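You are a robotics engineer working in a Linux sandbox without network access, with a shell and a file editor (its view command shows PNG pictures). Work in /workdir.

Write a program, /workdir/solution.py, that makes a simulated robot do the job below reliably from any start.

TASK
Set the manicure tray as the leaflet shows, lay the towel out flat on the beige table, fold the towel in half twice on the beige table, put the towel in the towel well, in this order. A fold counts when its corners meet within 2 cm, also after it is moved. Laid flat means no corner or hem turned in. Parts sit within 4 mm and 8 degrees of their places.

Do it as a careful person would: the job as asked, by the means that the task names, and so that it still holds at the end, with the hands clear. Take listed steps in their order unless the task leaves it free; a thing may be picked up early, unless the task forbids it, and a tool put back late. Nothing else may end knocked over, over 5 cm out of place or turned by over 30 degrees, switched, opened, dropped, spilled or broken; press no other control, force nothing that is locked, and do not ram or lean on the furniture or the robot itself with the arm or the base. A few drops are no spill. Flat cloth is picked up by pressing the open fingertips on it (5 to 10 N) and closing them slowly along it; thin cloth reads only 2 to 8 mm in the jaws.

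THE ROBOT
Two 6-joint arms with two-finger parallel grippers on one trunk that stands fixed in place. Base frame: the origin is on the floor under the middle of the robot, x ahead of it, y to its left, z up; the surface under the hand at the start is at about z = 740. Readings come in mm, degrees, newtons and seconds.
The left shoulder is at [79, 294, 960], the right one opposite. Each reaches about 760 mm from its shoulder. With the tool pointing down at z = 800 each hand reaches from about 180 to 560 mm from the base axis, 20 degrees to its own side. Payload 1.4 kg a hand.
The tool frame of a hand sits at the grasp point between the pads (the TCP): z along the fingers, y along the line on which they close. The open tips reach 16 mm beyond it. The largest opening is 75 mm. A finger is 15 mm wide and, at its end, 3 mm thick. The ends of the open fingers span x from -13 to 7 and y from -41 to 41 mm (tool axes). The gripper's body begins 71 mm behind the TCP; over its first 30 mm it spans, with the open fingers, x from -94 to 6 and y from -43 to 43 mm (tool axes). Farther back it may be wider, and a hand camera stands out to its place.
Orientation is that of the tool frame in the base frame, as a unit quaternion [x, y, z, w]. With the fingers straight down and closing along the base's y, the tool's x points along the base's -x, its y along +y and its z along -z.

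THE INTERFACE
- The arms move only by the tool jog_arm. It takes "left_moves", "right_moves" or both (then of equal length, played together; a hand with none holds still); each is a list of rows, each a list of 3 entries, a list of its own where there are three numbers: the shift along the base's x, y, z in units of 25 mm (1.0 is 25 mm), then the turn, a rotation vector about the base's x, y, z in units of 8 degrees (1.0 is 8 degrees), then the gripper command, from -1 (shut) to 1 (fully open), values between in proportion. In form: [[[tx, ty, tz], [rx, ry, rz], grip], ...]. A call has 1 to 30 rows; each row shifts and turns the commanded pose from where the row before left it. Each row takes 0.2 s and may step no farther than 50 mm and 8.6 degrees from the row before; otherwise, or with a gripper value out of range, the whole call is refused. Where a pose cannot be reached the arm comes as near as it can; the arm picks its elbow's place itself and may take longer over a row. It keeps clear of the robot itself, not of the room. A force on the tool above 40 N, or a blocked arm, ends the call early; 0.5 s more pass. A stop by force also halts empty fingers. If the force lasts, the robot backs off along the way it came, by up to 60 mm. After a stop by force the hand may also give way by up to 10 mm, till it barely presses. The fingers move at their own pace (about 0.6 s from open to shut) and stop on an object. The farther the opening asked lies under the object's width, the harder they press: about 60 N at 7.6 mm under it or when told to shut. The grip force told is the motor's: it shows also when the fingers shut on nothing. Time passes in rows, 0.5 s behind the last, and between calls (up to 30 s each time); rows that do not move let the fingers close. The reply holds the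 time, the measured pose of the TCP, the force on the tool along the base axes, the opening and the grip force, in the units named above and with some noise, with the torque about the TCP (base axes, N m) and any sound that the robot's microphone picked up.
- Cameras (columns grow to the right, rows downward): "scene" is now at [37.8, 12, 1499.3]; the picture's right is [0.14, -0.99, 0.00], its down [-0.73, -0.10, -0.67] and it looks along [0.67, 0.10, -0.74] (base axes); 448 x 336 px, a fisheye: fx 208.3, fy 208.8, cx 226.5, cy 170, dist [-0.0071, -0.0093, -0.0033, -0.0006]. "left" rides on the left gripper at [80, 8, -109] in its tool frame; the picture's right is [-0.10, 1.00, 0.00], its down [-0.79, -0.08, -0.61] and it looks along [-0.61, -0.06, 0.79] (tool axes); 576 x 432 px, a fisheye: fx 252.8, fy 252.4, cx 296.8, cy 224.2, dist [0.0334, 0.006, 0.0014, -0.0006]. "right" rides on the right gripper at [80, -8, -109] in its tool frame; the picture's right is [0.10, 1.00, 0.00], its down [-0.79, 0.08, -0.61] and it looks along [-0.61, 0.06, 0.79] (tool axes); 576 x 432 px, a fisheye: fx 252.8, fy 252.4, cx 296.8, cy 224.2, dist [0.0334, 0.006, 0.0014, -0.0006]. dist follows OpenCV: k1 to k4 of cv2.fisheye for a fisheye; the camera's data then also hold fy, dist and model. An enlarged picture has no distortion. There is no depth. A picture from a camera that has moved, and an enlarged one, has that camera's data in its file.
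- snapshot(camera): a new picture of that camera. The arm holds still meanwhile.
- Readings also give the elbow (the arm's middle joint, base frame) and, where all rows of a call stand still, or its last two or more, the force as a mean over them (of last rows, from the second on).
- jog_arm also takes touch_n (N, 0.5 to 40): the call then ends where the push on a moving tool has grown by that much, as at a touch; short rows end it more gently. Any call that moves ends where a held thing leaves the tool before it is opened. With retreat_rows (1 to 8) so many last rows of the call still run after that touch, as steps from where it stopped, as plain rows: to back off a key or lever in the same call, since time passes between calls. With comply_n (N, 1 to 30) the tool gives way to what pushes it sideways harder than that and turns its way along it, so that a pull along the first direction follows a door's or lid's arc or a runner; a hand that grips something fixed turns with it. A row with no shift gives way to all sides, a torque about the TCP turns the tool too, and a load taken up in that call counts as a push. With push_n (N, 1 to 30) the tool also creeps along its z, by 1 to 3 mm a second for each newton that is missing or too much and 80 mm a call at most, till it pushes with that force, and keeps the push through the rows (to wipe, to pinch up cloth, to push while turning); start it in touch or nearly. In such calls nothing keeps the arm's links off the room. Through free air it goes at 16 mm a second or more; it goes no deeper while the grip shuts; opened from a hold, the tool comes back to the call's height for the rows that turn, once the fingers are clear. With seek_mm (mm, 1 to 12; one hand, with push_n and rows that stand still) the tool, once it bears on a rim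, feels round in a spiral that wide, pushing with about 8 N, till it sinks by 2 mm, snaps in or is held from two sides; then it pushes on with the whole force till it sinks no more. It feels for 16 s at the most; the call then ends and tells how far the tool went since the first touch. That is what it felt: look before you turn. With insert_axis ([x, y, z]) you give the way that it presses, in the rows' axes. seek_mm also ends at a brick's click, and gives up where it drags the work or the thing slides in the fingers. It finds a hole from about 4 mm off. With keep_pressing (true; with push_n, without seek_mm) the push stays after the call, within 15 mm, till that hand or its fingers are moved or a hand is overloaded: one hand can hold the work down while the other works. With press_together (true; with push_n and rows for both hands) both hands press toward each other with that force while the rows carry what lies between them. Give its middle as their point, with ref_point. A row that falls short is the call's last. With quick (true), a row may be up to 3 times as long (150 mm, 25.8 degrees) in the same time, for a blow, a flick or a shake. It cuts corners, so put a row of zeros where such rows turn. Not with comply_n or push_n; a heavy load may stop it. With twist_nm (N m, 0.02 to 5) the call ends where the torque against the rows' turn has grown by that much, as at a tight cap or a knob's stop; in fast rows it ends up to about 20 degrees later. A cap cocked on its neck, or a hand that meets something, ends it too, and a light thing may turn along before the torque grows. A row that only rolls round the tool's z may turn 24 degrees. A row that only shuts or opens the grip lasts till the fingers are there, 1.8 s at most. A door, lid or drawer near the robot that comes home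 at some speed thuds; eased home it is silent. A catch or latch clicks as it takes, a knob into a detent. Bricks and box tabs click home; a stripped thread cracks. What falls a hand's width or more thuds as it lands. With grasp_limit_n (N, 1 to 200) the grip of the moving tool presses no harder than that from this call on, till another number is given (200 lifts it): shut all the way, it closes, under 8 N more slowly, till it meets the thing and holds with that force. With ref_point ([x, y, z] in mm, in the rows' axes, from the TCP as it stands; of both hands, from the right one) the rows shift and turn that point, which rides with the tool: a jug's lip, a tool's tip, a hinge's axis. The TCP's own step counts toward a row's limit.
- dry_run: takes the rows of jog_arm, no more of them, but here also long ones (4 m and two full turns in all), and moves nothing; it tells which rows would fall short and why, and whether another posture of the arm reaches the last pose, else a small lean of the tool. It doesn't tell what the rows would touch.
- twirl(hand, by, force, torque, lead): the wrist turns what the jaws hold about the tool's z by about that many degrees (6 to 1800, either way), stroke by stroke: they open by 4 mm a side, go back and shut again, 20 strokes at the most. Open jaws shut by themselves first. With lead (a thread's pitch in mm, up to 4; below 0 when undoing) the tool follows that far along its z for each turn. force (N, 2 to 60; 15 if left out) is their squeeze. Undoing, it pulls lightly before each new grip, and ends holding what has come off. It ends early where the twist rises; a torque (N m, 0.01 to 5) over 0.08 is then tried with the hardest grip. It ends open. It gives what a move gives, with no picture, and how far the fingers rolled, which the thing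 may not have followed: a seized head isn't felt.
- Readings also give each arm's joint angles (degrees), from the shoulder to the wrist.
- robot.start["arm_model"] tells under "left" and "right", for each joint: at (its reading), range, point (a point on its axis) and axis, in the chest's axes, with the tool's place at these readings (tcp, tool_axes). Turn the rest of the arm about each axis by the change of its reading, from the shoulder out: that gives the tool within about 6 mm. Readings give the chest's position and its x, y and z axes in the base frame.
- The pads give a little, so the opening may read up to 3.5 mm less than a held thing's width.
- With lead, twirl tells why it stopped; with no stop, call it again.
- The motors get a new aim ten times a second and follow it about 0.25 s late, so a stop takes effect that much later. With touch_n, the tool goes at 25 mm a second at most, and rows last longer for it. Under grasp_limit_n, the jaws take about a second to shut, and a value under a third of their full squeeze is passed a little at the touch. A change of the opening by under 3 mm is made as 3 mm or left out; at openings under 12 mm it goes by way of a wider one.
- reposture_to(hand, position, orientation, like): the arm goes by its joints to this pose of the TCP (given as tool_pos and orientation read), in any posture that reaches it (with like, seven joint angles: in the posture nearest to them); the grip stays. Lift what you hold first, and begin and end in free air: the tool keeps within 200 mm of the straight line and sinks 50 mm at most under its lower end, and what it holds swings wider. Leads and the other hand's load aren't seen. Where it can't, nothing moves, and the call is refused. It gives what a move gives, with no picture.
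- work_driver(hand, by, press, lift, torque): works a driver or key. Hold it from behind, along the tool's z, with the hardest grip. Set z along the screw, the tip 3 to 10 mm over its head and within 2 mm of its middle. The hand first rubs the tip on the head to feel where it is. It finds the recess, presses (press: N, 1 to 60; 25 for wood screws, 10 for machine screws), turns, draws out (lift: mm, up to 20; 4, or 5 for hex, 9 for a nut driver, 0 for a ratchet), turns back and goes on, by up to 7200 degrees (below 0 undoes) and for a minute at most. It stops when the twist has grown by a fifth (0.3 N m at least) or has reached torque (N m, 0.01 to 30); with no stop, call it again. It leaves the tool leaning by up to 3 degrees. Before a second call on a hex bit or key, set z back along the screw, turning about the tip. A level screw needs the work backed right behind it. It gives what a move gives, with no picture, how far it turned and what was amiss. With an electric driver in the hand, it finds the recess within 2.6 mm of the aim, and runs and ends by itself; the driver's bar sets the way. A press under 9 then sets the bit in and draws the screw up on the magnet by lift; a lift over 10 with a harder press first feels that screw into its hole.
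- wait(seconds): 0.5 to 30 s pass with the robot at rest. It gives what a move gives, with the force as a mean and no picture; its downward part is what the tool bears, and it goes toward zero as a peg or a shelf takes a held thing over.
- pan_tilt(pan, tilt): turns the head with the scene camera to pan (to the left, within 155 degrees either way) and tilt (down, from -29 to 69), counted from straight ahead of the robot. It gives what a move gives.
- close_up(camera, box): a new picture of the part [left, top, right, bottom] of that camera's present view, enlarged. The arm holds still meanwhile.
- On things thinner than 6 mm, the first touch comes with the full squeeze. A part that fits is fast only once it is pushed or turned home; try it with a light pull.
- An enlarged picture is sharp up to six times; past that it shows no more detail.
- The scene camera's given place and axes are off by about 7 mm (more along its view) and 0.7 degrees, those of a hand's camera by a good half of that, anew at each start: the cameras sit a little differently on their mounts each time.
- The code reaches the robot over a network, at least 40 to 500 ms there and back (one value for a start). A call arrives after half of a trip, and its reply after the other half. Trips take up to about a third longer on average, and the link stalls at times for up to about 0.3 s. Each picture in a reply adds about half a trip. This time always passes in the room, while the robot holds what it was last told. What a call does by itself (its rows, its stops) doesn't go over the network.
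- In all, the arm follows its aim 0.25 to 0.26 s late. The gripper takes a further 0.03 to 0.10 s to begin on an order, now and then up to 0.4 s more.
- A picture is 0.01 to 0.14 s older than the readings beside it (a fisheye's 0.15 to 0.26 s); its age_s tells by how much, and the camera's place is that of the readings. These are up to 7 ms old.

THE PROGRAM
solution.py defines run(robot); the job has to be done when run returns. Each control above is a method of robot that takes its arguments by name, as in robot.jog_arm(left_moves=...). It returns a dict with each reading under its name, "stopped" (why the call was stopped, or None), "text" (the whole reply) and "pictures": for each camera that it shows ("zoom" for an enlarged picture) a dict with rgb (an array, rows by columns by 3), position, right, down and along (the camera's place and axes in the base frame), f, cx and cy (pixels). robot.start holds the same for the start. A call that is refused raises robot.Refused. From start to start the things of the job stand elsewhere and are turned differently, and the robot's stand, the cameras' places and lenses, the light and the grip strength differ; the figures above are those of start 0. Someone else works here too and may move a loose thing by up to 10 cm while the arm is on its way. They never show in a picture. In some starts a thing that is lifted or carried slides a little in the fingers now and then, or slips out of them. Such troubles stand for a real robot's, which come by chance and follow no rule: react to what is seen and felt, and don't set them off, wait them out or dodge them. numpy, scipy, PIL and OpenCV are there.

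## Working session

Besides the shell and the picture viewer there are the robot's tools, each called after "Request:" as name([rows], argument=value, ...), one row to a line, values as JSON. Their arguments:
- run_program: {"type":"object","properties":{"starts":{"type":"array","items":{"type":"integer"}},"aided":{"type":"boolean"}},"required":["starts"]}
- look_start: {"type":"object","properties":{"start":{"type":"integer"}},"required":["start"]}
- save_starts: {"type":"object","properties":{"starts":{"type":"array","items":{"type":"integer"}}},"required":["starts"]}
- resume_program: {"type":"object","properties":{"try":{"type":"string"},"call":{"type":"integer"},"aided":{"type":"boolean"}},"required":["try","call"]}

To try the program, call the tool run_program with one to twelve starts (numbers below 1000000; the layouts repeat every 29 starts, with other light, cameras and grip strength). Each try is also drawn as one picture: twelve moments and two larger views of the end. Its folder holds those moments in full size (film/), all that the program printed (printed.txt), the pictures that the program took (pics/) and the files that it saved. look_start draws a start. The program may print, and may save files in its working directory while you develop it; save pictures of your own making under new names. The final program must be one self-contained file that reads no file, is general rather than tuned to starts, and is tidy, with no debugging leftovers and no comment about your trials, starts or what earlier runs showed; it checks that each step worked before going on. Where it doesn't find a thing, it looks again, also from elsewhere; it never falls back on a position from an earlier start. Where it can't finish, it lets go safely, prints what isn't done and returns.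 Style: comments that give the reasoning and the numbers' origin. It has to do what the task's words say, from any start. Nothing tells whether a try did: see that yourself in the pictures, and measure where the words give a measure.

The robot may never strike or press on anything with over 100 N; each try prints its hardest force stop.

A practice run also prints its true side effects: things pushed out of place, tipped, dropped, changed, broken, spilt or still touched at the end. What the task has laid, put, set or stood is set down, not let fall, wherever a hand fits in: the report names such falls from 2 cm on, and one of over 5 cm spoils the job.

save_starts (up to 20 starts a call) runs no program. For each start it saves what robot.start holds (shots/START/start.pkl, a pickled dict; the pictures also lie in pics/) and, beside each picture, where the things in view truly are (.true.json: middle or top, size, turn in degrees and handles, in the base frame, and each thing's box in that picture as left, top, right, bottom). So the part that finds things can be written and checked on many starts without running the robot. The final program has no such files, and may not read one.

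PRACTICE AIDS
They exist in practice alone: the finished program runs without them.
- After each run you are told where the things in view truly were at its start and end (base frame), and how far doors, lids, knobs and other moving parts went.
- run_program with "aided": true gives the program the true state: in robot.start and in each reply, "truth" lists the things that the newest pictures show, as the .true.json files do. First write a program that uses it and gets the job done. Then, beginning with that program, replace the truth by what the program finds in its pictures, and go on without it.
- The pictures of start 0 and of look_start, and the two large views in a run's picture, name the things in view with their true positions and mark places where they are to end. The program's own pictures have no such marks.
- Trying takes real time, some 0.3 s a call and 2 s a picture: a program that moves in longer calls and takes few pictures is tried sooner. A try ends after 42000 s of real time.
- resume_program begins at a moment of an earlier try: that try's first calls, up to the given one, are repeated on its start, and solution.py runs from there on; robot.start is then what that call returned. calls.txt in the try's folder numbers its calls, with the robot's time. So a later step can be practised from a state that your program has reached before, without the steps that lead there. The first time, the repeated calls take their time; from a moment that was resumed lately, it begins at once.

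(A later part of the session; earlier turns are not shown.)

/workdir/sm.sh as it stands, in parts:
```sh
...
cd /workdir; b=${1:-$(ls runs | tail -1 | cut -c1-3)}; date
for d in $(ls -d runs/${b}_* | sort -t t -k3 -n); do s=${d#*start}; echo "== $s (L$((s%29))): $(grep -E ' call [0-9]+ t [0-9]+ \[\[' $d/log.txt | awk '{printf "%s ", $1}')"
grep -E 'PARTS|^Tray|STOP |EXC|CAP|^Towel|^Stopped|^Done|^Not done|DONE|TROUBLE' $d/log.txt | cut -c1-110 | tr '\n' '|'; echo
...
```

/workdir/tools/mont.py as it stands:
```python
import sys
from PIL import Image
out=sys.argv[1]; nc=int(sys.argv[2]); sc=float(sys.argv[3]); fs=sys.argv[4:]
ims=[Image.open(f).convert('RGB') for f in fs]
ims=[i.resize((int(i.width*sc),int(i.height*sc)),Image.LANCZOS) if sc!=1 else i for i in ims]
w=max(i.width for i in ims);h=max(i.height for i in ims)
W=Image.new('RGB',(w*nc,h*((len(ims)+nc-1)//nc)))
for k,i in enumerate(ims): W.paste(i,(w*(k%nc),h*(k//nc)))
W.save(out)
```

Request:
run_program(starts=[1,2,10,13,18,4,7,12,16,20], aided=true)

```text
start 1: the program ran to its end; ended at 511 s after 255 calls; force stops 0; side effects: none; picture: runs/079_start1/film.png
truly, at the start (base frame, mm): manicure tray middle [385.0, -49.0, 752.0], turned -91.0 degrees; hand lotion bottle middle [468.0, -427.0, 758.0], turned 4.0 degrees; cleanser bottle middle [348.0, -471.0, 782.0], turned -127.0 degrees; shine block middle [304.0, -408.0, 782.0], turned -79.0 degrees; salon file middle [524.0, -246.0, 805.0], turned -88.0 degrees; soaking cup middle [529.0, -316.0, 769.0], turned 127.0 degrees; cuticle cream jar middle [515.0, -491.0, 762.0], turned 22.0 degrees; dappen pot middle [458.0, -296.0, 766.0], turned -3.0 degrees; cuticle pusher middle [379.0, -332.0, 806.0], turned -88.0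 degrees; towel middle [475.0, 195.0, 764.0], its own corners [[572.0, 256.0, 744.0], [485.0, 208.0, 743.0], [319.0, 156.0, 749.0], [517.0, 267.0, 763.0]], 25% lying open; beige table top [627.0, -440.0, 740.0], turned -90.0 degrees; towel well top [324.0, -47.0, 746.0], turned -91.0 degrees; manicure board middle [413.0, -290.0, 754.0], turned -88.0 degrees
truly, at the end (base frame, mm): manicure tray middle [385.0, -49.0, 752.0], turned -91.0 degrees; hand lotion bottle middle [468.0, -427.0, 758.0], turned 4.0 degrees; cleanser bottle middle [348.0, -471.0, 782.0], turned -127.0 degrees; shine block middle [304.0, -408.0, 782.0], turned -79.0 degrees; salon file middle [524.0, -246.0, 805.0], turned -88.0 degrees; soaking cup middle [529.0, -316.0, 769.0], turned 127.0 degrees; cuticle cream jar middle [515.0, -491.0, 762.0], turned 22.0 degrees; dappen pot middle [458.0, -296.0, 766.0], turned -3.0 degrees; cuticle pusher middle [379.0, -332.0, 806.0], turned -88.0 degrees; towel middle [315.0, -40.0, 761.0], its own corners [[400.0, 13.0, 749.0], [390.0, 30.0, 753.0], [357.0, 47.0, 757.0], [336.0, -28.0, 749.0]], 28% lying open; beige table top [627.0, -440.0, 740.0], turned -90.0 degrees; towel well top [324.0, -47.0, 746.0], turned -91.0 degrees

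start 2: the program ran to its end; ended at 545 s after 241 calls; force stops 0; side effects: none; picture: runs/079_start2/film.png
truly, at the start (base frame, mm): manicure tray middle [395.0, -58.0, 752.0], turned -5.0 degrees; hand lotion bottle middle [490.0, -350.0, 797.0], turned 58.0 degrees; cleanser bottle middle [382.0, -529.0, 782.0], turned 90.0 degrees; shine block middle [285.0, -410.0, 790.0], turned -176.0 degrees; salon file middle [466.0, -303.0, 805.0], turned -89.0 degrees; soaking cup middle [197.0, -516.0, 761.0], turned 81.0 degrees; cuticle cream jar middle [536.0, -460.0, 762.0], turned -140.0 degrees; dappen pot middle [444.0, -489.0, 758.0], turned -60.0 degrees; cuticle pusher middle [319.0, -385.0, 806.0], turned -89.0 degrees; towel middle [360.0, 171.0, 764.0], its own corners [[473.0, 206.0, 745.0], [372.0, 177.0, 743.0], [197.0, 188.0, 755.0], [425.0, 215.0, 757.0]], 28% lying open; beige table top [577.0, -490.0, 740.0], turned -90.0 degrees; towel well top [390.0, -120.0, 746.0], turned -5.0 degrees; manicure board middle [354.0, -344.0, 754.0], turned -89.0 degrees
truly, at the end (base frame, mm): manicure tray middle [394.0, -90.0, 752.0], turned -4.0 degrees; hand lotion bottle middle [490.0, -350.0, 797.0], turned 58.0 degrees; cleanser bottle middle [382.0, -529.0, 782.0], turned 90.0 degrees; shine block middle [285.0, -410.0, 790.0], turned -176.0 degrees; salon file middle [466.0, -303.0, 805.0], turned -89.0 degrees; soaking cup middle [197.0, -516.0, 761.0], turned 81.0 degrees; cuticle cream jar middle [536.0, -460.0, 762.0], turned -140.0 degrees; dappen pot middle [444.0, -489.0, 758.0], turned -60.0 degrees; cuticle pusher middle [319.0, -385.0, 806.0], turned -89.0 degrees; towel middle [379.0, -149.0, 758.0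], its own corners [[293.0, -199.0, 763.0], [287.0, -203.0, 754.0], [289.0, -192.0, 749.0], [296.0, -193.0, 771.0]], 27% lying open; towel well top [389.0, -152.0, 746.0], turned -4.0 degrees

start 10: the program ran to its end; ended at 583 s after 303 calls; force stops 0; side effects: none; picture: runs/079_start10/film.png
truly, at the start (base frame, mm): manicure tray middle [421.0, -88.0, 752.0], turned -79.0 degrees; hand lotion bottle middle [588.0, -526.0, 789.0], turned -62.0 degrees; cleanser bottle middle [578.0, -263.0, 755.0], turned -74.0 degrees; shine block middle [342.0, -317.0, 790.0], turned -7.0 degrees; salon file middle [496.0, -290.0, 805.0], turned -83.0 degrees; soaking cup middle [285.0, -442.0, 766.0], turned 34.0 degrees; cuticle cream jar middle [556.0, -364.0, 767.0], turned -107.0 degrees; dappen pot middle [487.0, -487.0, 758.0], turned 48.0 degrees; cuticle pusher middle [358.0, -386.0, 806.0], turned -83.0 degrees; towel middle [487.0, 195.0, 761.0], its own corners [[583.0, 252.0, 746.0], [495.0, 203.0, 742.0], [325.0, 166.0, 751.0], [539.0, 282.0, 748.0]], 32% lying open; beige table top [627.0, -490.0, 740.0], turned -90.0 degrees; towel well top [360.0, -100.0, 746.0], turned -79.0 degrees; manicure board middle [388.0, -342.0, 754.0], turned -83.0 degrees
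truly, at the end (base frame, mm): manicure tray middle [423.0, -118.0, 752.0], turned -74.0 degrees; hand lotion bottle middle [588.0, -526.0, 789.0], turned -62.0 degrees; cleanser bottle middle [578.0, -263.0, 755.0], turned -74.0 degrees; shine block middle [342.0, -317.0, 790.0], turned -7.0 degrees; salon file middle [496.0, -290.0, 805.0], turned -83.0 degrees; soaking cup middle [285.0, -442.0, 766.0], turned 34.0 degrees; cuticle cream jar middle [556.0, -364.0, 767.0], turned -107.0 degrees; dappen pot middle [487.0, -487.0, 758.0], turned 48.0 degrees; cuticle pusher middle [358.0, -386.0, 806.0], turned -83.0 degrees; towel middle [354.0, -122.0, 759.0], its own corners [[397.0, -37.0, 753.0], [394.0, -31.0, 759.0], [374.0, -34.0, 767.0], [388.0, -31.0, 749.0]], 26% lying open; beige table top [627.0, -490.0, 740.0], turned -90.0 degrees; towel well top [363.0, -136.0, 746.0], turned -74.0 degrees

start 13: the program ran to its end; ended at 503 s after 232 calls; force stops 0; side effects: set towel is still touched; picture: runs/079_start13/film.png
truly, at the start (base frame, mm): manicure tray middle [429.0, -88.0, 752.0], turned 179.0 degrees; hand lotion bottle middle [619.0, -229.0, 789.0], turned 171.0 degrees; cleanser bottle middle [653.0, -424.0, 782.0], turned 52.0 degrees; shine block middle [709.0, -484.0, 782.0], turned 43.0 degrees; salon file middle [573.0, -315.0, 805.0], turned -90.0 degrees; soaking cup middle [492.0, -391.0, 769.0], turned -89.0 degrees; cuticle cream jar middle [293.0, -311.0, 766.0], turned -96.0 degrees; dappen pot middle [472.0, -488.0, 758.0], turned -34.0 degrees; cuticle pusher middle [425.0, -395.0, 806.0], turned -90.0 degrees; towel middle [480.0, 211.0, 762.0], its own corners [[578.0, 265.0, 745.0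], [489.0, 219.0, 743.0], [322.0, 187.0, 769.0], [538.0, 294.0, 750.0]], 31% lying open; beige table top [677.0, -490.0, 740.0], turned -90.0 degrees; towel well top [430.0, -26.0, 746.0], turned 179.0 degrees; manicure board middle [460.0, -355.0, 754.0], turned -90.0 degrees
truly, at the end (base frame, mm): manicure tray middle [431.0, -115.0, 752.0], turned 179.0 degrees; hand lotion bottle middle [619.0, -229.0, 789.0], turned 171.0 degrees; cleanser bottle middle [653.0, -424.0, 782.0], turned 52.0 degrees; shine block middle [709.0, -484.0, 782.0], turned 43.0 degrees; salon file middle [573.0, -315.0, 805.0], turned -90.0 degrees; soaking cup middle [492.0, -391.0, 769.0], turned -89.0 degrees; cuticle cream jar middle [293.0, -311.0, 766.0], turned -96.0 degrees; dappen pot middle [472.0, -488.0, 758.0], turned -34.0 degrees; cuticle pusher middle [425.0, -395.0, 806.0], turned -90.0 degrees; towel middle [531.0, -50.0, 909.0], its own corners [[547.0, -3.0, 957.0], [543.0, 5.0, 970.0], [539.0, -8.0, 1003.0], [546.0, -14.0, 942.0]], 13% lying open; beige table top [677.0, -490.0, 740.0], turned -90.0 degrees; towel well top [432.0, -53.0, 746.0], turned 179.0 degrees; manicure tray leaflet middle [817.0, -214.0, 873.0], turned -97.0 degrees; manicure board middle [460.0, -355.0, 754.0], turned -90.0 degrees

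start 18: the program ran to its end; ended at 601 s after 279 calls; force stops 0; side effects: none; picture: runs/079_start18/film.png
truly, at the start (base frame, mm): manicure tray middle [425.0, -77.0, 752.0], turned -103.0 degrees; hand lotion bottle middle [530.0, -460.0, 789.0], turned -111.0 degrees; cleanser bottle middle [460.0, -417.0, 790.0], turned 121.0 degrees; shine block middle [532.0, -572.0, 782.0], turned 28.0 degrees; salon file middle [523.0, -315.0, 805.0], turned -90.0 degrees; soaking cup middle [311.0, -520.0, 761.0], turned 170.0 degrees; cuticle cream jar middle [288.0, -353.0, 770.0], turned 35.0 degrees; dappen pot middle [369.0, -349.0, 766.0], turned 149.0 degrees; cuticle pusher middle [375.0, -395.0, 806.0], turned -90.0 degrees; towel middle [462.0, 127.0, 763.0], its own corners [[563.0, 184.0, 745.0], [471.0, 140.0, 743.0], [302.0, 109.0, 747.0], [510.0, 202.0, 755.0]], 26% lying open; beige table top [627.0, -490.0, 740.0], turned -90.0 degrees; towel well top [364.0, -63.0, 746.0], turned -103.0 degrees; manicure board middle [410.0, -355.0, 754.0], turned -90.0 degrees
truly, at the end (base frame, mm): manicure tray middle [430.0, -111.0, 752.0], turned -99.0 degrees; hand lotion bottle middle [530.0, -460.0, 789.0], turned -111.0 degrees; cleanser bottle middle [460.0, -417.0, 790.0], turned 121.0 degrees; shine block middle [532.0, -572.0, 782.0], turned 28.0 degrees; salon file middle [523.0, -315.0, 805.0], turned -90.0 degrees; soaking cup middle [311.0, -520.0, 761.0], turned 170.0 degrees; cuticle cream jar middle [288.0, -353.0, 770.0], turned 35.0 degrees; dappen pot middle [369.0, -349.0, 766.0], turned 149.0 degrees; cuticle pusher middle [375.0, -395.0, 806.0], turned -90.0 degrees; towel middle [384.0, 274.0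, 755.0], its own corners [[294.0, 315.0, 743.0], [295.0, 312.0, 750.0], [296.0, 303.0, 761.0], [369.0, 272.0, 742.0]], 27% lying open; beige table top [627.0, -490.0, 740.0], turned -90.0 degrees; towel well top [369.0, -101.0, 746.0], turned -99.0 degrees

start 4: the program ran to its end; ended at 457 s after 212 calls; force stops 0; side effects: set towel is still touched; picture: runs/079_start4/film.png
truly, at the start (base frame, mm): manicure tray middle [420.0, 2.0, 752.0], turned 10.0 degrees; hand lotion bottle middle [451.0, -221.0, 797.0], turned -139.0 degrees; cleanser bottle middle [594.0, -242.0, 782.0], turned 164.0 degrees; shine block middle [661.0, -406.0, 782.0], turned 22.0 degrees; salon file middle [523.0, -215.0, 805.0], turned -90.0 degrees; soaking cup middle [275.0, -407.0, 761.0], turned 89.0 degrees; cuticle cream jar middle [233.0, -214.0, 762.0], turned 139.0 degrees; dappen pot middle [445.0, -460.0, 758.0], turned -32.0 degrees; cuticle pusher middle [375.0, -295.0, 806.0], turned -90.0 degrees; towel middle [439.0, 218.0, 766.0], its own corners [[526.0, 285.0, 743.0], [445.0, 223.0, 743.0], [290.0, 164.0, 743.0], [474.0, 290.0, 749.0]], 25% lying open; beige table top [627.0, -390.0, 740.0], turned -90.0 degrees; towel well top [431.0, -59.0, 746.0], turned 10.0 degrees; manicure board middle [410.0, -255.0, 754.0], turned -90.0 degrees
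truly, at the end (base frame, mm): manicure tray middle [423.0, -6.0, 752.0], turned 11.0 degrees; hand lotion bottle middle [451.0, -221.0, 797.0], turned -139.0 degrees; cleanser bottle middle [594.0, -242.0, 782.0], turned 164.0 degrees; shine block middle [661.0, -406.0, 782.0], turned 22.0 degrees; salon file middle [523.0, -215.0, 805.0], turned -90.0 degrees; soaking cup middle [275.0, -407.0, 761.0], turned 89.0 degrees; cuticle cream jar middle [233.0, -214.0, 762.0], turned 139.0 degrees; dappen pot middle [445.0, -460.0, 758.0], turned -32.0 degrees; cuticle pusher middle [375.0, -295.0, 806.0], turned -90.0 degrees; towel middle [526.0, -53.0, 925.0], its own corners [[535.0, 4.0, 953.0], [533.0, 12.0, 966.0], [538.0, 16.0, 991.0], [534.0, -15.0, 950.0]], 14% lying open; beige table top [627.0, -390.0, 740.0], turned -90.0 degrees; towel well top [434.0, -66.0, 746.0], turned 11.0 degrees; manicure tray leaflet middle [767.0, -136.0, 873.0], turned -88.0 degrees; manicure board middle [410.0, -255.0, 754.0], turned -90.0 degrees

start 7: the program ran to its end; ended at 592 s after 262 calls; force stops 0; side effects: none; picture: runs/079_start7/film.png
truly, at the start (base frame, mm): manicure tray middle [424.0, 35.0, 752.0], turned -157.0 degrees; hand lotion bottle middle [531.0, -418.0, 789.0], turned 126.0 degrees; cleanser bottle middle [388.0, -378.0, 755.0], turned 1.0 degrees; shine block middle [341.0, -256.0, 790.0], turned 56.0 degrees; salon file middle [523.0, -215.0, 805.0], turned -90.0 degrees; soaking cup middle [272.0, -341.0, 766.0], turned -170.0 degrees; cuticle cream jar middle [461.0, -367.0, 762.0], turned -144.0 degrees; dappen pot middle [293.0, -261.0, 766.0], turned -168.0 degrees; cuticle pusher middle [375.0,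 -295.0, 806.0], turned -90.0 degrees; towel middle [515.0, 238.0, 768.0], its own corners [[599.0, 310.0, 744.0], [519.0, 248.0, 743.0], [372.0, 165.0, 763.0], [547.0, 315.0, 751.0]], 23% lying open; beige table top [627.0, -390.0, 740.0], turned -90.0 degrees; towel well top [400.0, 92.0, 746.0], turned -157.0 degrees; manicure board middle [410.0, -255.0, 754.0], turned -90.0 degrees
truly, at the end (base frame, mm): manicure tray middle [431.0, 11.0, 752.0], turned -156.0 degrees; hand lotion bottle middle [531.0, -418.0, 789.0], turned 126.0 degrees; cleanser bottle middle [388.0, -378.0, 755.0], turned 1.0 degrees; shine block middle [341.0, -256.0, 790.0], turned 56.0 degrees; salon file middle [523.0, -215.0, 805.0], turned -90.0 degrees; soaking cup middle [272.0, -341.0, 766.0], turned -170.0 degrees; cuticle cream jar middle [461.0, -367.0, 762.0], turned -144.0 degrees; dappen pot middle [293.0, -261.0, 766.0], turned -168.0 degrees; cuticle pusher middle [375.0, -295.0, 806.0], turned -90.0 degrees; towel middle [409.0, 70.0, 761.0], its own corners [[498.0, 43.0, 764.0], [505.0, 57.0, 770.0], [493.0, 49.0, 787.0], [498.0, 60.0, 749.0]], 26% lying open; beige table top [627.0, -390.0, 740.0], turned -90.0 degrees; towel well top [407.0, 68.0, 746.0], turned -156.0 degrees

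start 12: the program ran to its end; ended at 526 s after 242 calls; force stops 0; side effects: none; picture: runs/079_start12/film.png
truly, at the start (base frame, mm): manicure tray middle [358.0, -25.0, 752.0], turned -49.0 degrees; hand lotion bottle middle [441.0, -368.0, 797.0], turned -141.0 degrees; cleanser bottle middle [263.0, -489.0, 782.0], turned -69.0 degrees; shine block middle [486.0, -509.0, 782.0], turned 91.0 degrees; salon file middle [473.0, -265.0, 805.0], turned -90.0 degrees; soaking cup middle [255.0, -272.0, 769.0], turned 70.0 degrees; cuticle cream jar middle [293.0, -423.0, 762.0], turned -64.0 degrees; dappen pot middle [537.0, -410.0, 758.0], turned -161.0 degrees; cuticle pusher middle [325.0, -345.0, 806.0], turned -90.0 degrees; towel middle [441.0, 224.0, 764.0], its own corners [[523.0, 302.0, 744.0], [449.0, 236.0, 743.0], [291.0, 167.0, 749.0], [479.0, 302.0, 768.0]], 26% lying open; beige table top [577.0, -440.0, 740.0], turned -90.0 degrees; towel well top [312.0, -66.0, 746.0], turned -49.0 degrees; manicure board middle [360.0, -305.0, 754.0], turned -90.0 degrees
truly, at the end (base frame, mm): manicure tray middle [360.0, -35.0, 752.0], turned -47.0 degrees; hand lotion bottle middle [441.0, -368.0, 797.0], turned -141.0 degrees; cleanser bottle middle [263.0, -489.0, 782.0], turned -69.0 degrees; shine block middle [486.0, -509.0, 782.0], turned 91.0 degrees; salon file middle [473.0, -265.0, 805.0], turned -90.0 degrees; soaking cup middle [255.0, -272.0, 769.0], turned 70.0 degrees; cuticle cream jar middle [293.0, -423.0, 762.0], turned -64.0 degrees; dappen pot middle [537.0, -410.0, 758.0], turned -161.0 degrees; cuticle pusher middle [325.0, -345.0, 806.0], turned -90.0 degrees; towel middle [461.0, 363.0,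 753.0], its own corners [[385.0, 418.0, 764.0], [381.0, 415.0, 743.0], [386.0, 424.0, 747.0], [379.0, 431.0, 759.0]], 27% lying open; beige table top [577.0, -440.0, 740.0], turned -90.0 degrees; towel well top [315.0, -78.0, 746.0], turned -47.0 degrees

start 16: the program ran to its end; ended at 564 s after 270 calls; force stops 0; side effects: none; picture: runs/079_start16/film.png
truly, at the start (base frame, mm): manicure tray middle [414.0, -6.0, 752.0], turned -79.0 degrees; hand lotion bottle middle [270.0, -291.0, 797.0], turned 104.0 degrees; cleanser bottle middle [592.0, -247.0, 755.0], turned -90.0 degrees; shine block middle [439.0, -470.0, 782.0], turned 2.0 degrees; salon file middle [512.0, -210.0, 805.0], turned -90.0 degrees; soaking cup middle [504.0, -409.0, 761.0], turned 66.0 degrees; cuticle cream jar middle [289.0, -209.0, 770.0], turned -90.0 degrees; dappen pot middle [585.0, -328.0, 758.0], turned -136.0 degrees; cuticle pusher middle [365.0, -291.0, 806.0], turned -90.0 degrees; towel middle [384.0, 307.0, 763.0], its own corners [[495.0, 340.0, 745.0], [401.0, 313.0, 743.0], [221.0, 313.0, 751.0], [448.0, 366.0, 752.0]], 28% lying open; beige table top [627.0, -390.0, 740.0], turned -90.0 degrees; towel well top [353.0, -18.0, 746.0], turned -79.0 degrees; manicure board middle [400.0, -251.0, 754.0], turned -90.0 degrees
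truly, at the end (base frame, mm): manicure tray middle [415.0, -15.0, 752.0], turned -77.0 degrees; hand lotion bottle middle [270.0, -291.0, 797.0], turned 104.0 degrees; cleanser bottle middle [592.0, -247.0, 755.0], turned -90.0 degrees; shine block middle [439.0, -470.0, 782.0], turned 2.0 degrees; salon file middle [512.0, -210.0, 805.0], turned -90.0 degrees; soaking cup middle [504.0, -409.0, 761.0], turned 66.0 degrees; cuticle cream jar middle [289.0, -209.0, 770.0], turned -90.0 degrees; dappen pot middle [585.0, -328.0, 758.0], turned -136.0 degrees; cuticle pusher middle [365.0, -291.0, 806.0], turned -90.0 degrees; towel middle [346.0, -24.0, 760.0], its own corners [[409.0, 57.0, 749.0], [405.0, 62.0, 752.0], [377.0, 65.0, 766.0], [368.0, 60.0, 749.0]], 28% lying open; beige table top [627.0, -390.0, 740.0], turned -90.0 degrees; towel well top [355.0, -29.0, 746.0], turned -77.0 degrees

start 20: the program ran to its end; ended at 413 s after 211 calls; force stops 0; side effects: none; picture: runs/079_start20/film.png
truly, at the start (base frame, mm): manicure tray middle [403.0, -81.0, 752.0], turned -90.0 degrees; hand lotion bottle middle [260.0, -513.0, 789.0], turned -160.0 degrees; cleanser bottle middle [472.0, -444.0, 782.0], turned 25.0 degrees; shine block middle [578.0, -254.0, 752.0], turned -91.0 degrees; salon file middle [480.0, -262.0, 805.0], turned -93.0 degrees; soaking cup middle [233.0, -302.0, 769.0], turned 103.0 degrees; cuticle cream jar middle [334.0, -239.0, 770.0], turned 161.0 degrees; dappen pot middle [407.0, -491.0, 758.0], turned 145.0 degrees; cuticle pusher middle [328.0, -334.0, 806.0], turned -93.0 degrees; towel middle [388.0, 264.0, 763.0], its own corners [[501.0, 276.0, 743.0], [397.0, 267.0, 742.0], [236.0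, 285.0, 750.0], [458.0, 327.0, 747.0]], 31% lying open; beige table top [577.0, -440.0, 740.0], turned -90.0 degrees; towel well top [341.0, -80.0, 746.0], turned -90.0 degrees; manicure board middle [365.0, -296.0, 754.0], turned -93.0 degrees
truly, at the end (base frame, mm): manicure tray middle [403.0, -81.0, 752.0], turned -90.0 degrees; hand lotion bottle middle [260.0, -513.0, 789.0], turned -160.0 degrees; cleanser bottle middle [472.0, -444.0, 782.0], turned 25.0 degrees; shine block middle [578.0, -254.0, 752.0], turned -91.0 degrees; salon file middle [480.0, -262.0, 805.0], turned -93.0 degrees; soaking cup middle [233.0, -302.0, 769.0], turned 103.0 degrees; cuticle cream jar middle [334.0, -239.0, 770.0], turned 161.0 degrees; dappen pot middle [407.0, -491.0, 758.0], turned 145.0 degrees; cuticle pusher middle [328.0, -334.0, 806.0], turned -93.0 degrees; towel middle [368.0, 149.0, 755.0], its own corners [[275.0, 122.0, 754.0], [275.0, 123.0, 748.0], [278.0, 125.0, 743.0], [276.0, 128.0, 762.0]], 26% lying open; beige table top [577.0, -440.0, 740.0], turned -90.0 degrees; towel well top [341.0, -80.0, 746.0], turned -90.0 degrees
```

```bash
cd /workdir; b=$(ls runs | tail -1 | cut -c1-3); grep -E '^(VAR|EXC|TROUBLE)' runs/${b}_*/log.txt | sed -E 's/runs.[0-9]+_start([0-9]+).log.txt:/\1 /; s/VAR //; s/, /,/g; s/ t [0-9]+$//' | sort -s -k2,2 | cut -c1-160
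```

```text
10 Hp delta [[-6,-1],[-4,1],[-4,2]] gap 26 -> 23 [181. 139.] top 776.0 miss [13. -5.] w 12.1 pitch 0 cost 0
13 Hp delta [[1,1],[-5,0],[-6,-1]] gap 13 -> 14 [177. 144.] top 774.0 miss [10. -3.] w 13.3 pitch -10 cost 6
16 Hp delta [[3,0],[4,4],[6,5]] gap 13 -> 18 [189. 147.] top 778.0 miss [ 4. -1.] w 14.4 pitch 10 cost 1
18 Hp delta [[3,3],[9,5],[11,3]] gap 15 -> 18 [193. 136.] top 773.0 miss [8. 4.] w 15.6 pitch 0 cost 2
2 Hp delta [[-3,3],[-2,1],[-3,-1]] gap 9 -> 11 [187. 140.] top 771.0 miss [12.  2.] w 12.5 pitch -10 cost 29
20 Hp delta [[-3,1],[2,1],[-3,-2]] gap 10 -> 11 [180. 138.] top 777.0 miss [14.  3.] w 12.0 pitch 10 cost 4
4 Hp delta [[-2,0],[-5,1],[-3,0]] gap 14 -> 13 [186. 146.] top 773.0 miss [ 6. -6.] w 11.2 pitch 30 cost 11
7 Hp delta [[3,0],[-3,-1],[-5,0]] gap 13 -> 17 [177. 141.] top 773.0 miss [8. 0.] w 13.8 pitch 30 cost 11
1 S0 delta [[-5,3],[-12,-2],[-18,-8]] gap 11 -> 26 [176. 146.] top 772.0 miss [ 3. -4.] w 10.3 pitch -20 cost 39
13 S0 TROUBLE no pinch
16 S0 delta [[1,9],[-3,2],[-9,-10]] gap 18 -> 23 [186. 152.] top 778.0 miss [-0. -3.] w 12.5 pitch -10 cost 7
18 S0 delta [[-70,50],[-68,52],[-71,48]] gap 18 -> 86 [193. 142.] top 778.0 miss [ 5. -8.] w 9.5 pitch 49 cost 36
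2 S0 TROUBLE no pinch
20 S0 TROUBLE no pinch
4 S0 TROUBLE no pinch
1 S30 delta [[-2,1],[-1,0],[-3,-7]] gap 26 -> 33 [176. 147.] top 770.0 miss [-9. -5.] w 9.9 pitch -20 cost 35
10 S30 delta [[2,0],[3,-7],[0,-11]] gap 14 -> 23 [181. 139.] top 774.0 miss [-4. -4.] w 11.3 pitch -10 cost 22
13 S30 TROUBLE no pinch
16 S30 delta [[6,10],[6,9],[5,7]] gap 23 -> 33 [191. 153.] top 779.0 miss [-3. -2.] w 11.4 pitch -20 cost 9
2 S30 TROUBLE no pinch
20 S30 TROUBLE no pinch
7 S30 TROUBLE no pinch
1 Sp delta [[-1,6],[-6,5],[-5,3]] gap 33 -> 37 [177. 151.] top 772.0 miss [-3. -6.] w 9.9 pitch -20 cost 25
10 Sp delta [[3,0],[-2,-3],[-1,-2]] gap 23 -> 26 [186. 139.] top 775.0 miss [ 3. -0.] w 13.3 pitch -10 cost 6
18 Sp delta [[1,2],[-3,-1],[-4,2]] gap 12 -> 15 [187. 136.] top 775.0 miss [-0. -8.] w 11.6 pitch 49 cost 52
4 Sp TROUBLE no pinch
7 Sp TROUBLE no pinch
12 TROUBLE cap
13 TROUBLE no clear way for the right arm
4 TROUBLE no clear way for the right arm
2 WH delta [[0,0],[3,-1],[4,0]] gap 11 -> 13 [188. 139.] top 777.0 miss [ 4. -0.] TROUBLE the arm stopped: row 6 (row 6: the arm would meet the other arm; short
20 WH delta [[-1,-8],[3,-2],[-1,-2]] gap 11 -> 6 [173. 136.] top 775.0 miss [ -56. -227.] TROUBLE no way
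7 WH delta [[0,2],[4,-1],[10,3]] gap 17 -> 17 [184. 142.] top 788.0 miss [-12.   2.] w 13.1 pitch 20 cost 9 lead 1 [-4,1,1]
1 WS delta [[-33,45],[-39,45],[-51,35]] gap 37 -> 79 [172. 160.] top 782.0 miss [-8.  4.] w 10.6 pitch -10 cost 25 lead -1 [-3,-1,0]
10 WS delta [[6,2],[6,7],[2,3]] gap 23 -> 23 [176. 146.] top 787.0 miss [-3.  1.] w 12.1 pitch 30 cost 37 lead -1 [-1,5,-1]
13 WS TROUBLE no pinch
16 WS delta [[-3,10],[-7,9],[-10,6]] gap 33 -> 41 [176. 157.] top 783.0 miss [-0. -4.] w 11.0 pitch -10 cost 15 lead -1 [-3,-4,2]
2 WS TROUBLE no pinch
20 WS TROUBLE no pinch
4 WS TROUBLE no pinch
7 WS TROUBLE no pinch
```

```bash
cd /workdir && python tools/mont.py v/m.png 5 1.0 $(ls runs/079_start7/t*.png | tail -5) $(ls runs/079_start2/t*.png | tail -4)  $(ls runs/079_start20/t*.png | tail -1); grep -E 'STOP|side' runs/079_start{2,20}/log.txt | cut -c1-400; ./sm.sh | grep -A2 -E '^== 12'; grep -n "def make_room" -A48 src/j_set.py
```

```text
runs/079_start2/log.txt:side 1
runs/079_start2/log.txt:None call 53 t 82 [[467, 214, 745], [366, 184, 743], [191, 195, 755], [419, 223, 757]] open 0.28 top 811.0 sides [105 175 229  50] area 238 rect [280. 121.]
runs/079_start2/log.txt:turn_over call 85 t 185 [[333, 335, 745], [354, 84, 743], [549, 144, 748], [559, 350, 747]] open 0.8 top 774.0 sides [251 204 206 226] area 698 rect [289. 265.]
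runs/079_start2/log.txt:lay_flat call 120 t 268 [[254, 368, 746], [255, 115, 743], [592, 121, 751], [589, 377, 747]] open 1.0 top 751.0 sides [253 337 256 335] area 875 rect [342. 261.]
runs/079_start2/log.txt:first_fold call 157 t 360 [[381, 357, 750], [350, 106, 750], [346, 116, 743], [381, 370, 743]] open 0.53 top 759.0 sides [253  12 256  14] area 447 rect [174. 273.]
runs/079_start2/log.txt:second_fold call 174 t 400 [[349, 115, 758], [348, 113, 747], [346, 122, 743], [352, 120, 766]] open 0.27 top 775.0 sides [11 10 23  9] area 239 rect [188. 139.]
runs/079_start2/log.txt:put_in_well call 176 t 400 [[349, 115, 758], [348, 113, 747], [346, 122, 743], [352, 120, 766]] open 0.27 top 775.0 sides [11 10 23  9] area 240 rect [189. 139.]
runs/079_start2/log.txt:Hp call 207 t 468 [[356, 115, 757], [353, 112, 748], [355, 123, 743], [358, 122, 765]] open 0.27 top 771.0 sides [ 9 12 22 10] area 239 rect [187. 140.]
runs/079_start2/log.txt:  STOP the arm stopped: row 6 (row 6: the arm would meet the other arm; short by 4.0 mm and 3.0 degrees) [('left', [-53.0, 50.0, -4.0, -75.0, -24.0, -38.0], {'tray': (-2, 10), 'lotion': (22, 223), 'cleanser': (14, 224), 'cup': (18, 223), 'jar': (15, 224), 'arm': -20}), ('right', [49.0, 27.0, 71.0, -173.0, 1.0, -0.0], {'tray': (33, 223), 'lotion': (14, 3), 'body0': (36, 224)
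runs/079_start2/log.txt:WH call 241 t 543 [[289, -191, 763], [283, -195, 754], [285, -184, 749], [292, -185, 771]] open 0.27 top 777.0 sides [11 12 23 10] area 240 rect [188. 139.]
runs/079_start20/log.txt:side 1
runs/079_start20/log.txt:None call 17 t 10 [[493, 272, 743], [389, 263, 742], [228, 282, 750], [450, 323, 747]] open 0.31 top 807.0 sides [104 162 225  66] area 255 rect [269. 143.]
runs/079_start20/log.txt:turn_over call 53 t 92 [[274, 269, 743], [302, 31, 769], [530, 53, 749], [578, 301, 773]] open 0.87 top 773.0 sides [241 230 253 307] area 754 rect [335. 264.]
runs/079_start20/log.txt:lay_flat call 88 t 164 [[254, 313, 743], [243, 63, 746], [576, 45, 748], [592, 302, 744]] open 1.0 top 751.0 sides [250 333 257 338] area 868 rect [342. 259.]
runs/079_start20/log.txt:first_fold call 125 t 248 [[313, 306, 749], [314, 55, 754], [309, 64, 743], [320, 323, 743]] open 0.52 top 761.0 sides [251  15 259  19] area 444 rect [174. 272.]
runs/079_start20/log.txt:second_fold call 142 t 278 [[302, 68, 756], [310, 63, 748], [308, 73, 743], [309, 71, 763]] open 0.27 top 779.0 sides [12 11 20 10] area 230 rect [179. 137.]
runs/079_start20/log.txt:put_in_well call 144 t 278 [[302, 68, 756], [310, 63, 748], [308, 73, 743], [309, 71, 763]] open 0.27 top 779.0 sides [12 11 20 10] area 230 rect [179. 138.]
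runs/079_start20/log.txt:Hp call 176 t 332 [[319, 64, 756], [322, 59, 751], [323, 70, 743], [321, 70, 769]] open 0.26 top 777.0 sides [ 7 13 26 14] area 231 rect [180. 138.]
runs/079_start20/log.txt:WH call 211 t 412 [[266, 119, 754], [266, 120, 748], [269, 122, 743], [267, 125, 762]] open 0.26 top 775.0 sides [ 6  6 19 10] area 223 rect [173. 136.]
== 12 (L12): None turn_over draw_corner lay_across turn_over lay_flat first_fold second_fold 
TROUBLE cap|
   gaps first_ 18 second 16
466:    def make_room(self):
467-        """The towel is 260 mm wide and the hands need 60 mm on either side. If there is less between the tray and the
468-        wall, the tray is slid to the right: by 33 mm from its first place at the most, and not up to other things."""
469-        rig = self.rig
470-        # Setting the parts shifts it by a few mm; if it lies farther off, someone else has put it there.
471-        home = self.home if np.linalg.norm((self.home - rig.tray)[:2]) < 25 else rig.tray
472-        others = [solid for name, solid in self.room.solids.items() if name not in ORDER + ("tray",)]
473-        for count in range(3):
474-            corners = rig.tray_corners()
475-            rim = np.linspace(corners, np.roll(corners, 1, 0), 30).reshape(-1, 3) - 18 * UP
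476-            free = max((mm for mm in range(150) if all(solid.distance(rim - [0, mm / k, 0]).min() > 5 for solid in others for k in (1, 2))), default=0)
477-            # A push may go 15 mm farther than meant, so it is made in two parts.
478-            length = min(free, 20, rig.tray[1] - home[1] + 33, corners[:, 1].max() + 400 - rig.side)
479-            if length < 10:
480-                return
481-            # The finger pushes on the well's wall, as nearly in line with the tray's middle as may be.
482-            R, p = tray_pose(rig.tray)
483-            way, start = -R[1, :2], np.array([0.0, -5.0])
484-            wall = start + way * np.min((WELL_HALF + np.sign(way) * (WELL_CENTRE - start)) / (np.abs(way) + 1e-9))
485-            with contextlib.suppress(Trouble):
486-                self.push(p + R @ at(wall, TRAY_TOP - 10), np.array([0.0, 1.0, 0.0]), length, ("tray",), count)
487-            rig.rest_both()
488-            with contextlib.suppress(Trouble):
489-                self.follow_tray()
490-
491-    def push(self, point, out, length, skip, count):
492-        """Brings a shut fingertip to a point 10 mm under the top of a face that looks toward out, and length mm farther.
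493-
494-        count varies the hand's posture from one attempt to the next."""
495-        z, u, v = combinations(np.arange(-10, TIP + 1, 2), *[np.linspace(0, 1, 7)] * 2)
496-        finger = np.c_[7.5 - u * (15 + 0.8 * (TIP - z)), (2 * v - 1) * (3 + 0.4 * (TIP - z)), z - TIP]
497-        turn, pitch, roll = combinations(range(-40, 41, 20), range(0, 61, 15), range(-90, 91, 30))
498-        self.rig.rest_both()
499-        choices = []
500-        for arm in self.rig.arms.values():
501-            R = tool_R(arm.heading(point) + turn, pitch) @ rz(roll)
502-            own = finger @ np.swapaxes(R, 1, 2)
503-            reach = np.where((own[..., 2] < 10) & (np.abs(own @ np.cross(out, UP)) < 8), -own @ out, 0).max(1)
504-            p = point + reach[:, None] * out - R @ [-1.5, 0, TIP]
505-            cost = 0.2 * (pitch + np.abs(turn)) + reach + np.random.default_rng(count).uniform(0, 10 * count, len(p))
506-            for shift, moved in ((0 * UP, skip), (20 * out, skip), (20 * out + 40 * UP, skip), (-length * out, ORDER + skip)):
507-                joints = arm.inverse(p + shift, R)
508-                cost += strain(arm, joints) + 999 * (arm.margin(joints) < 1) + nearness(self.room.gaps(arm, joints, 0.0, moved))
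509-            choices.append((cost.min(), arm, p[cost.argmin()], R[cost.argmin()]))
510-        cost, arm, p, R = min(choices, key=lambda choice: choice[0])
511-        if cost > 999:
512-            raise NoWay("no finger gets there")
513-        end = p - length * out
514-        self.room.travel(arm, arm.inverse(p + 20 * out + 40 * UP, R), 0.0, then=[arm.inverse(end, R)])
```

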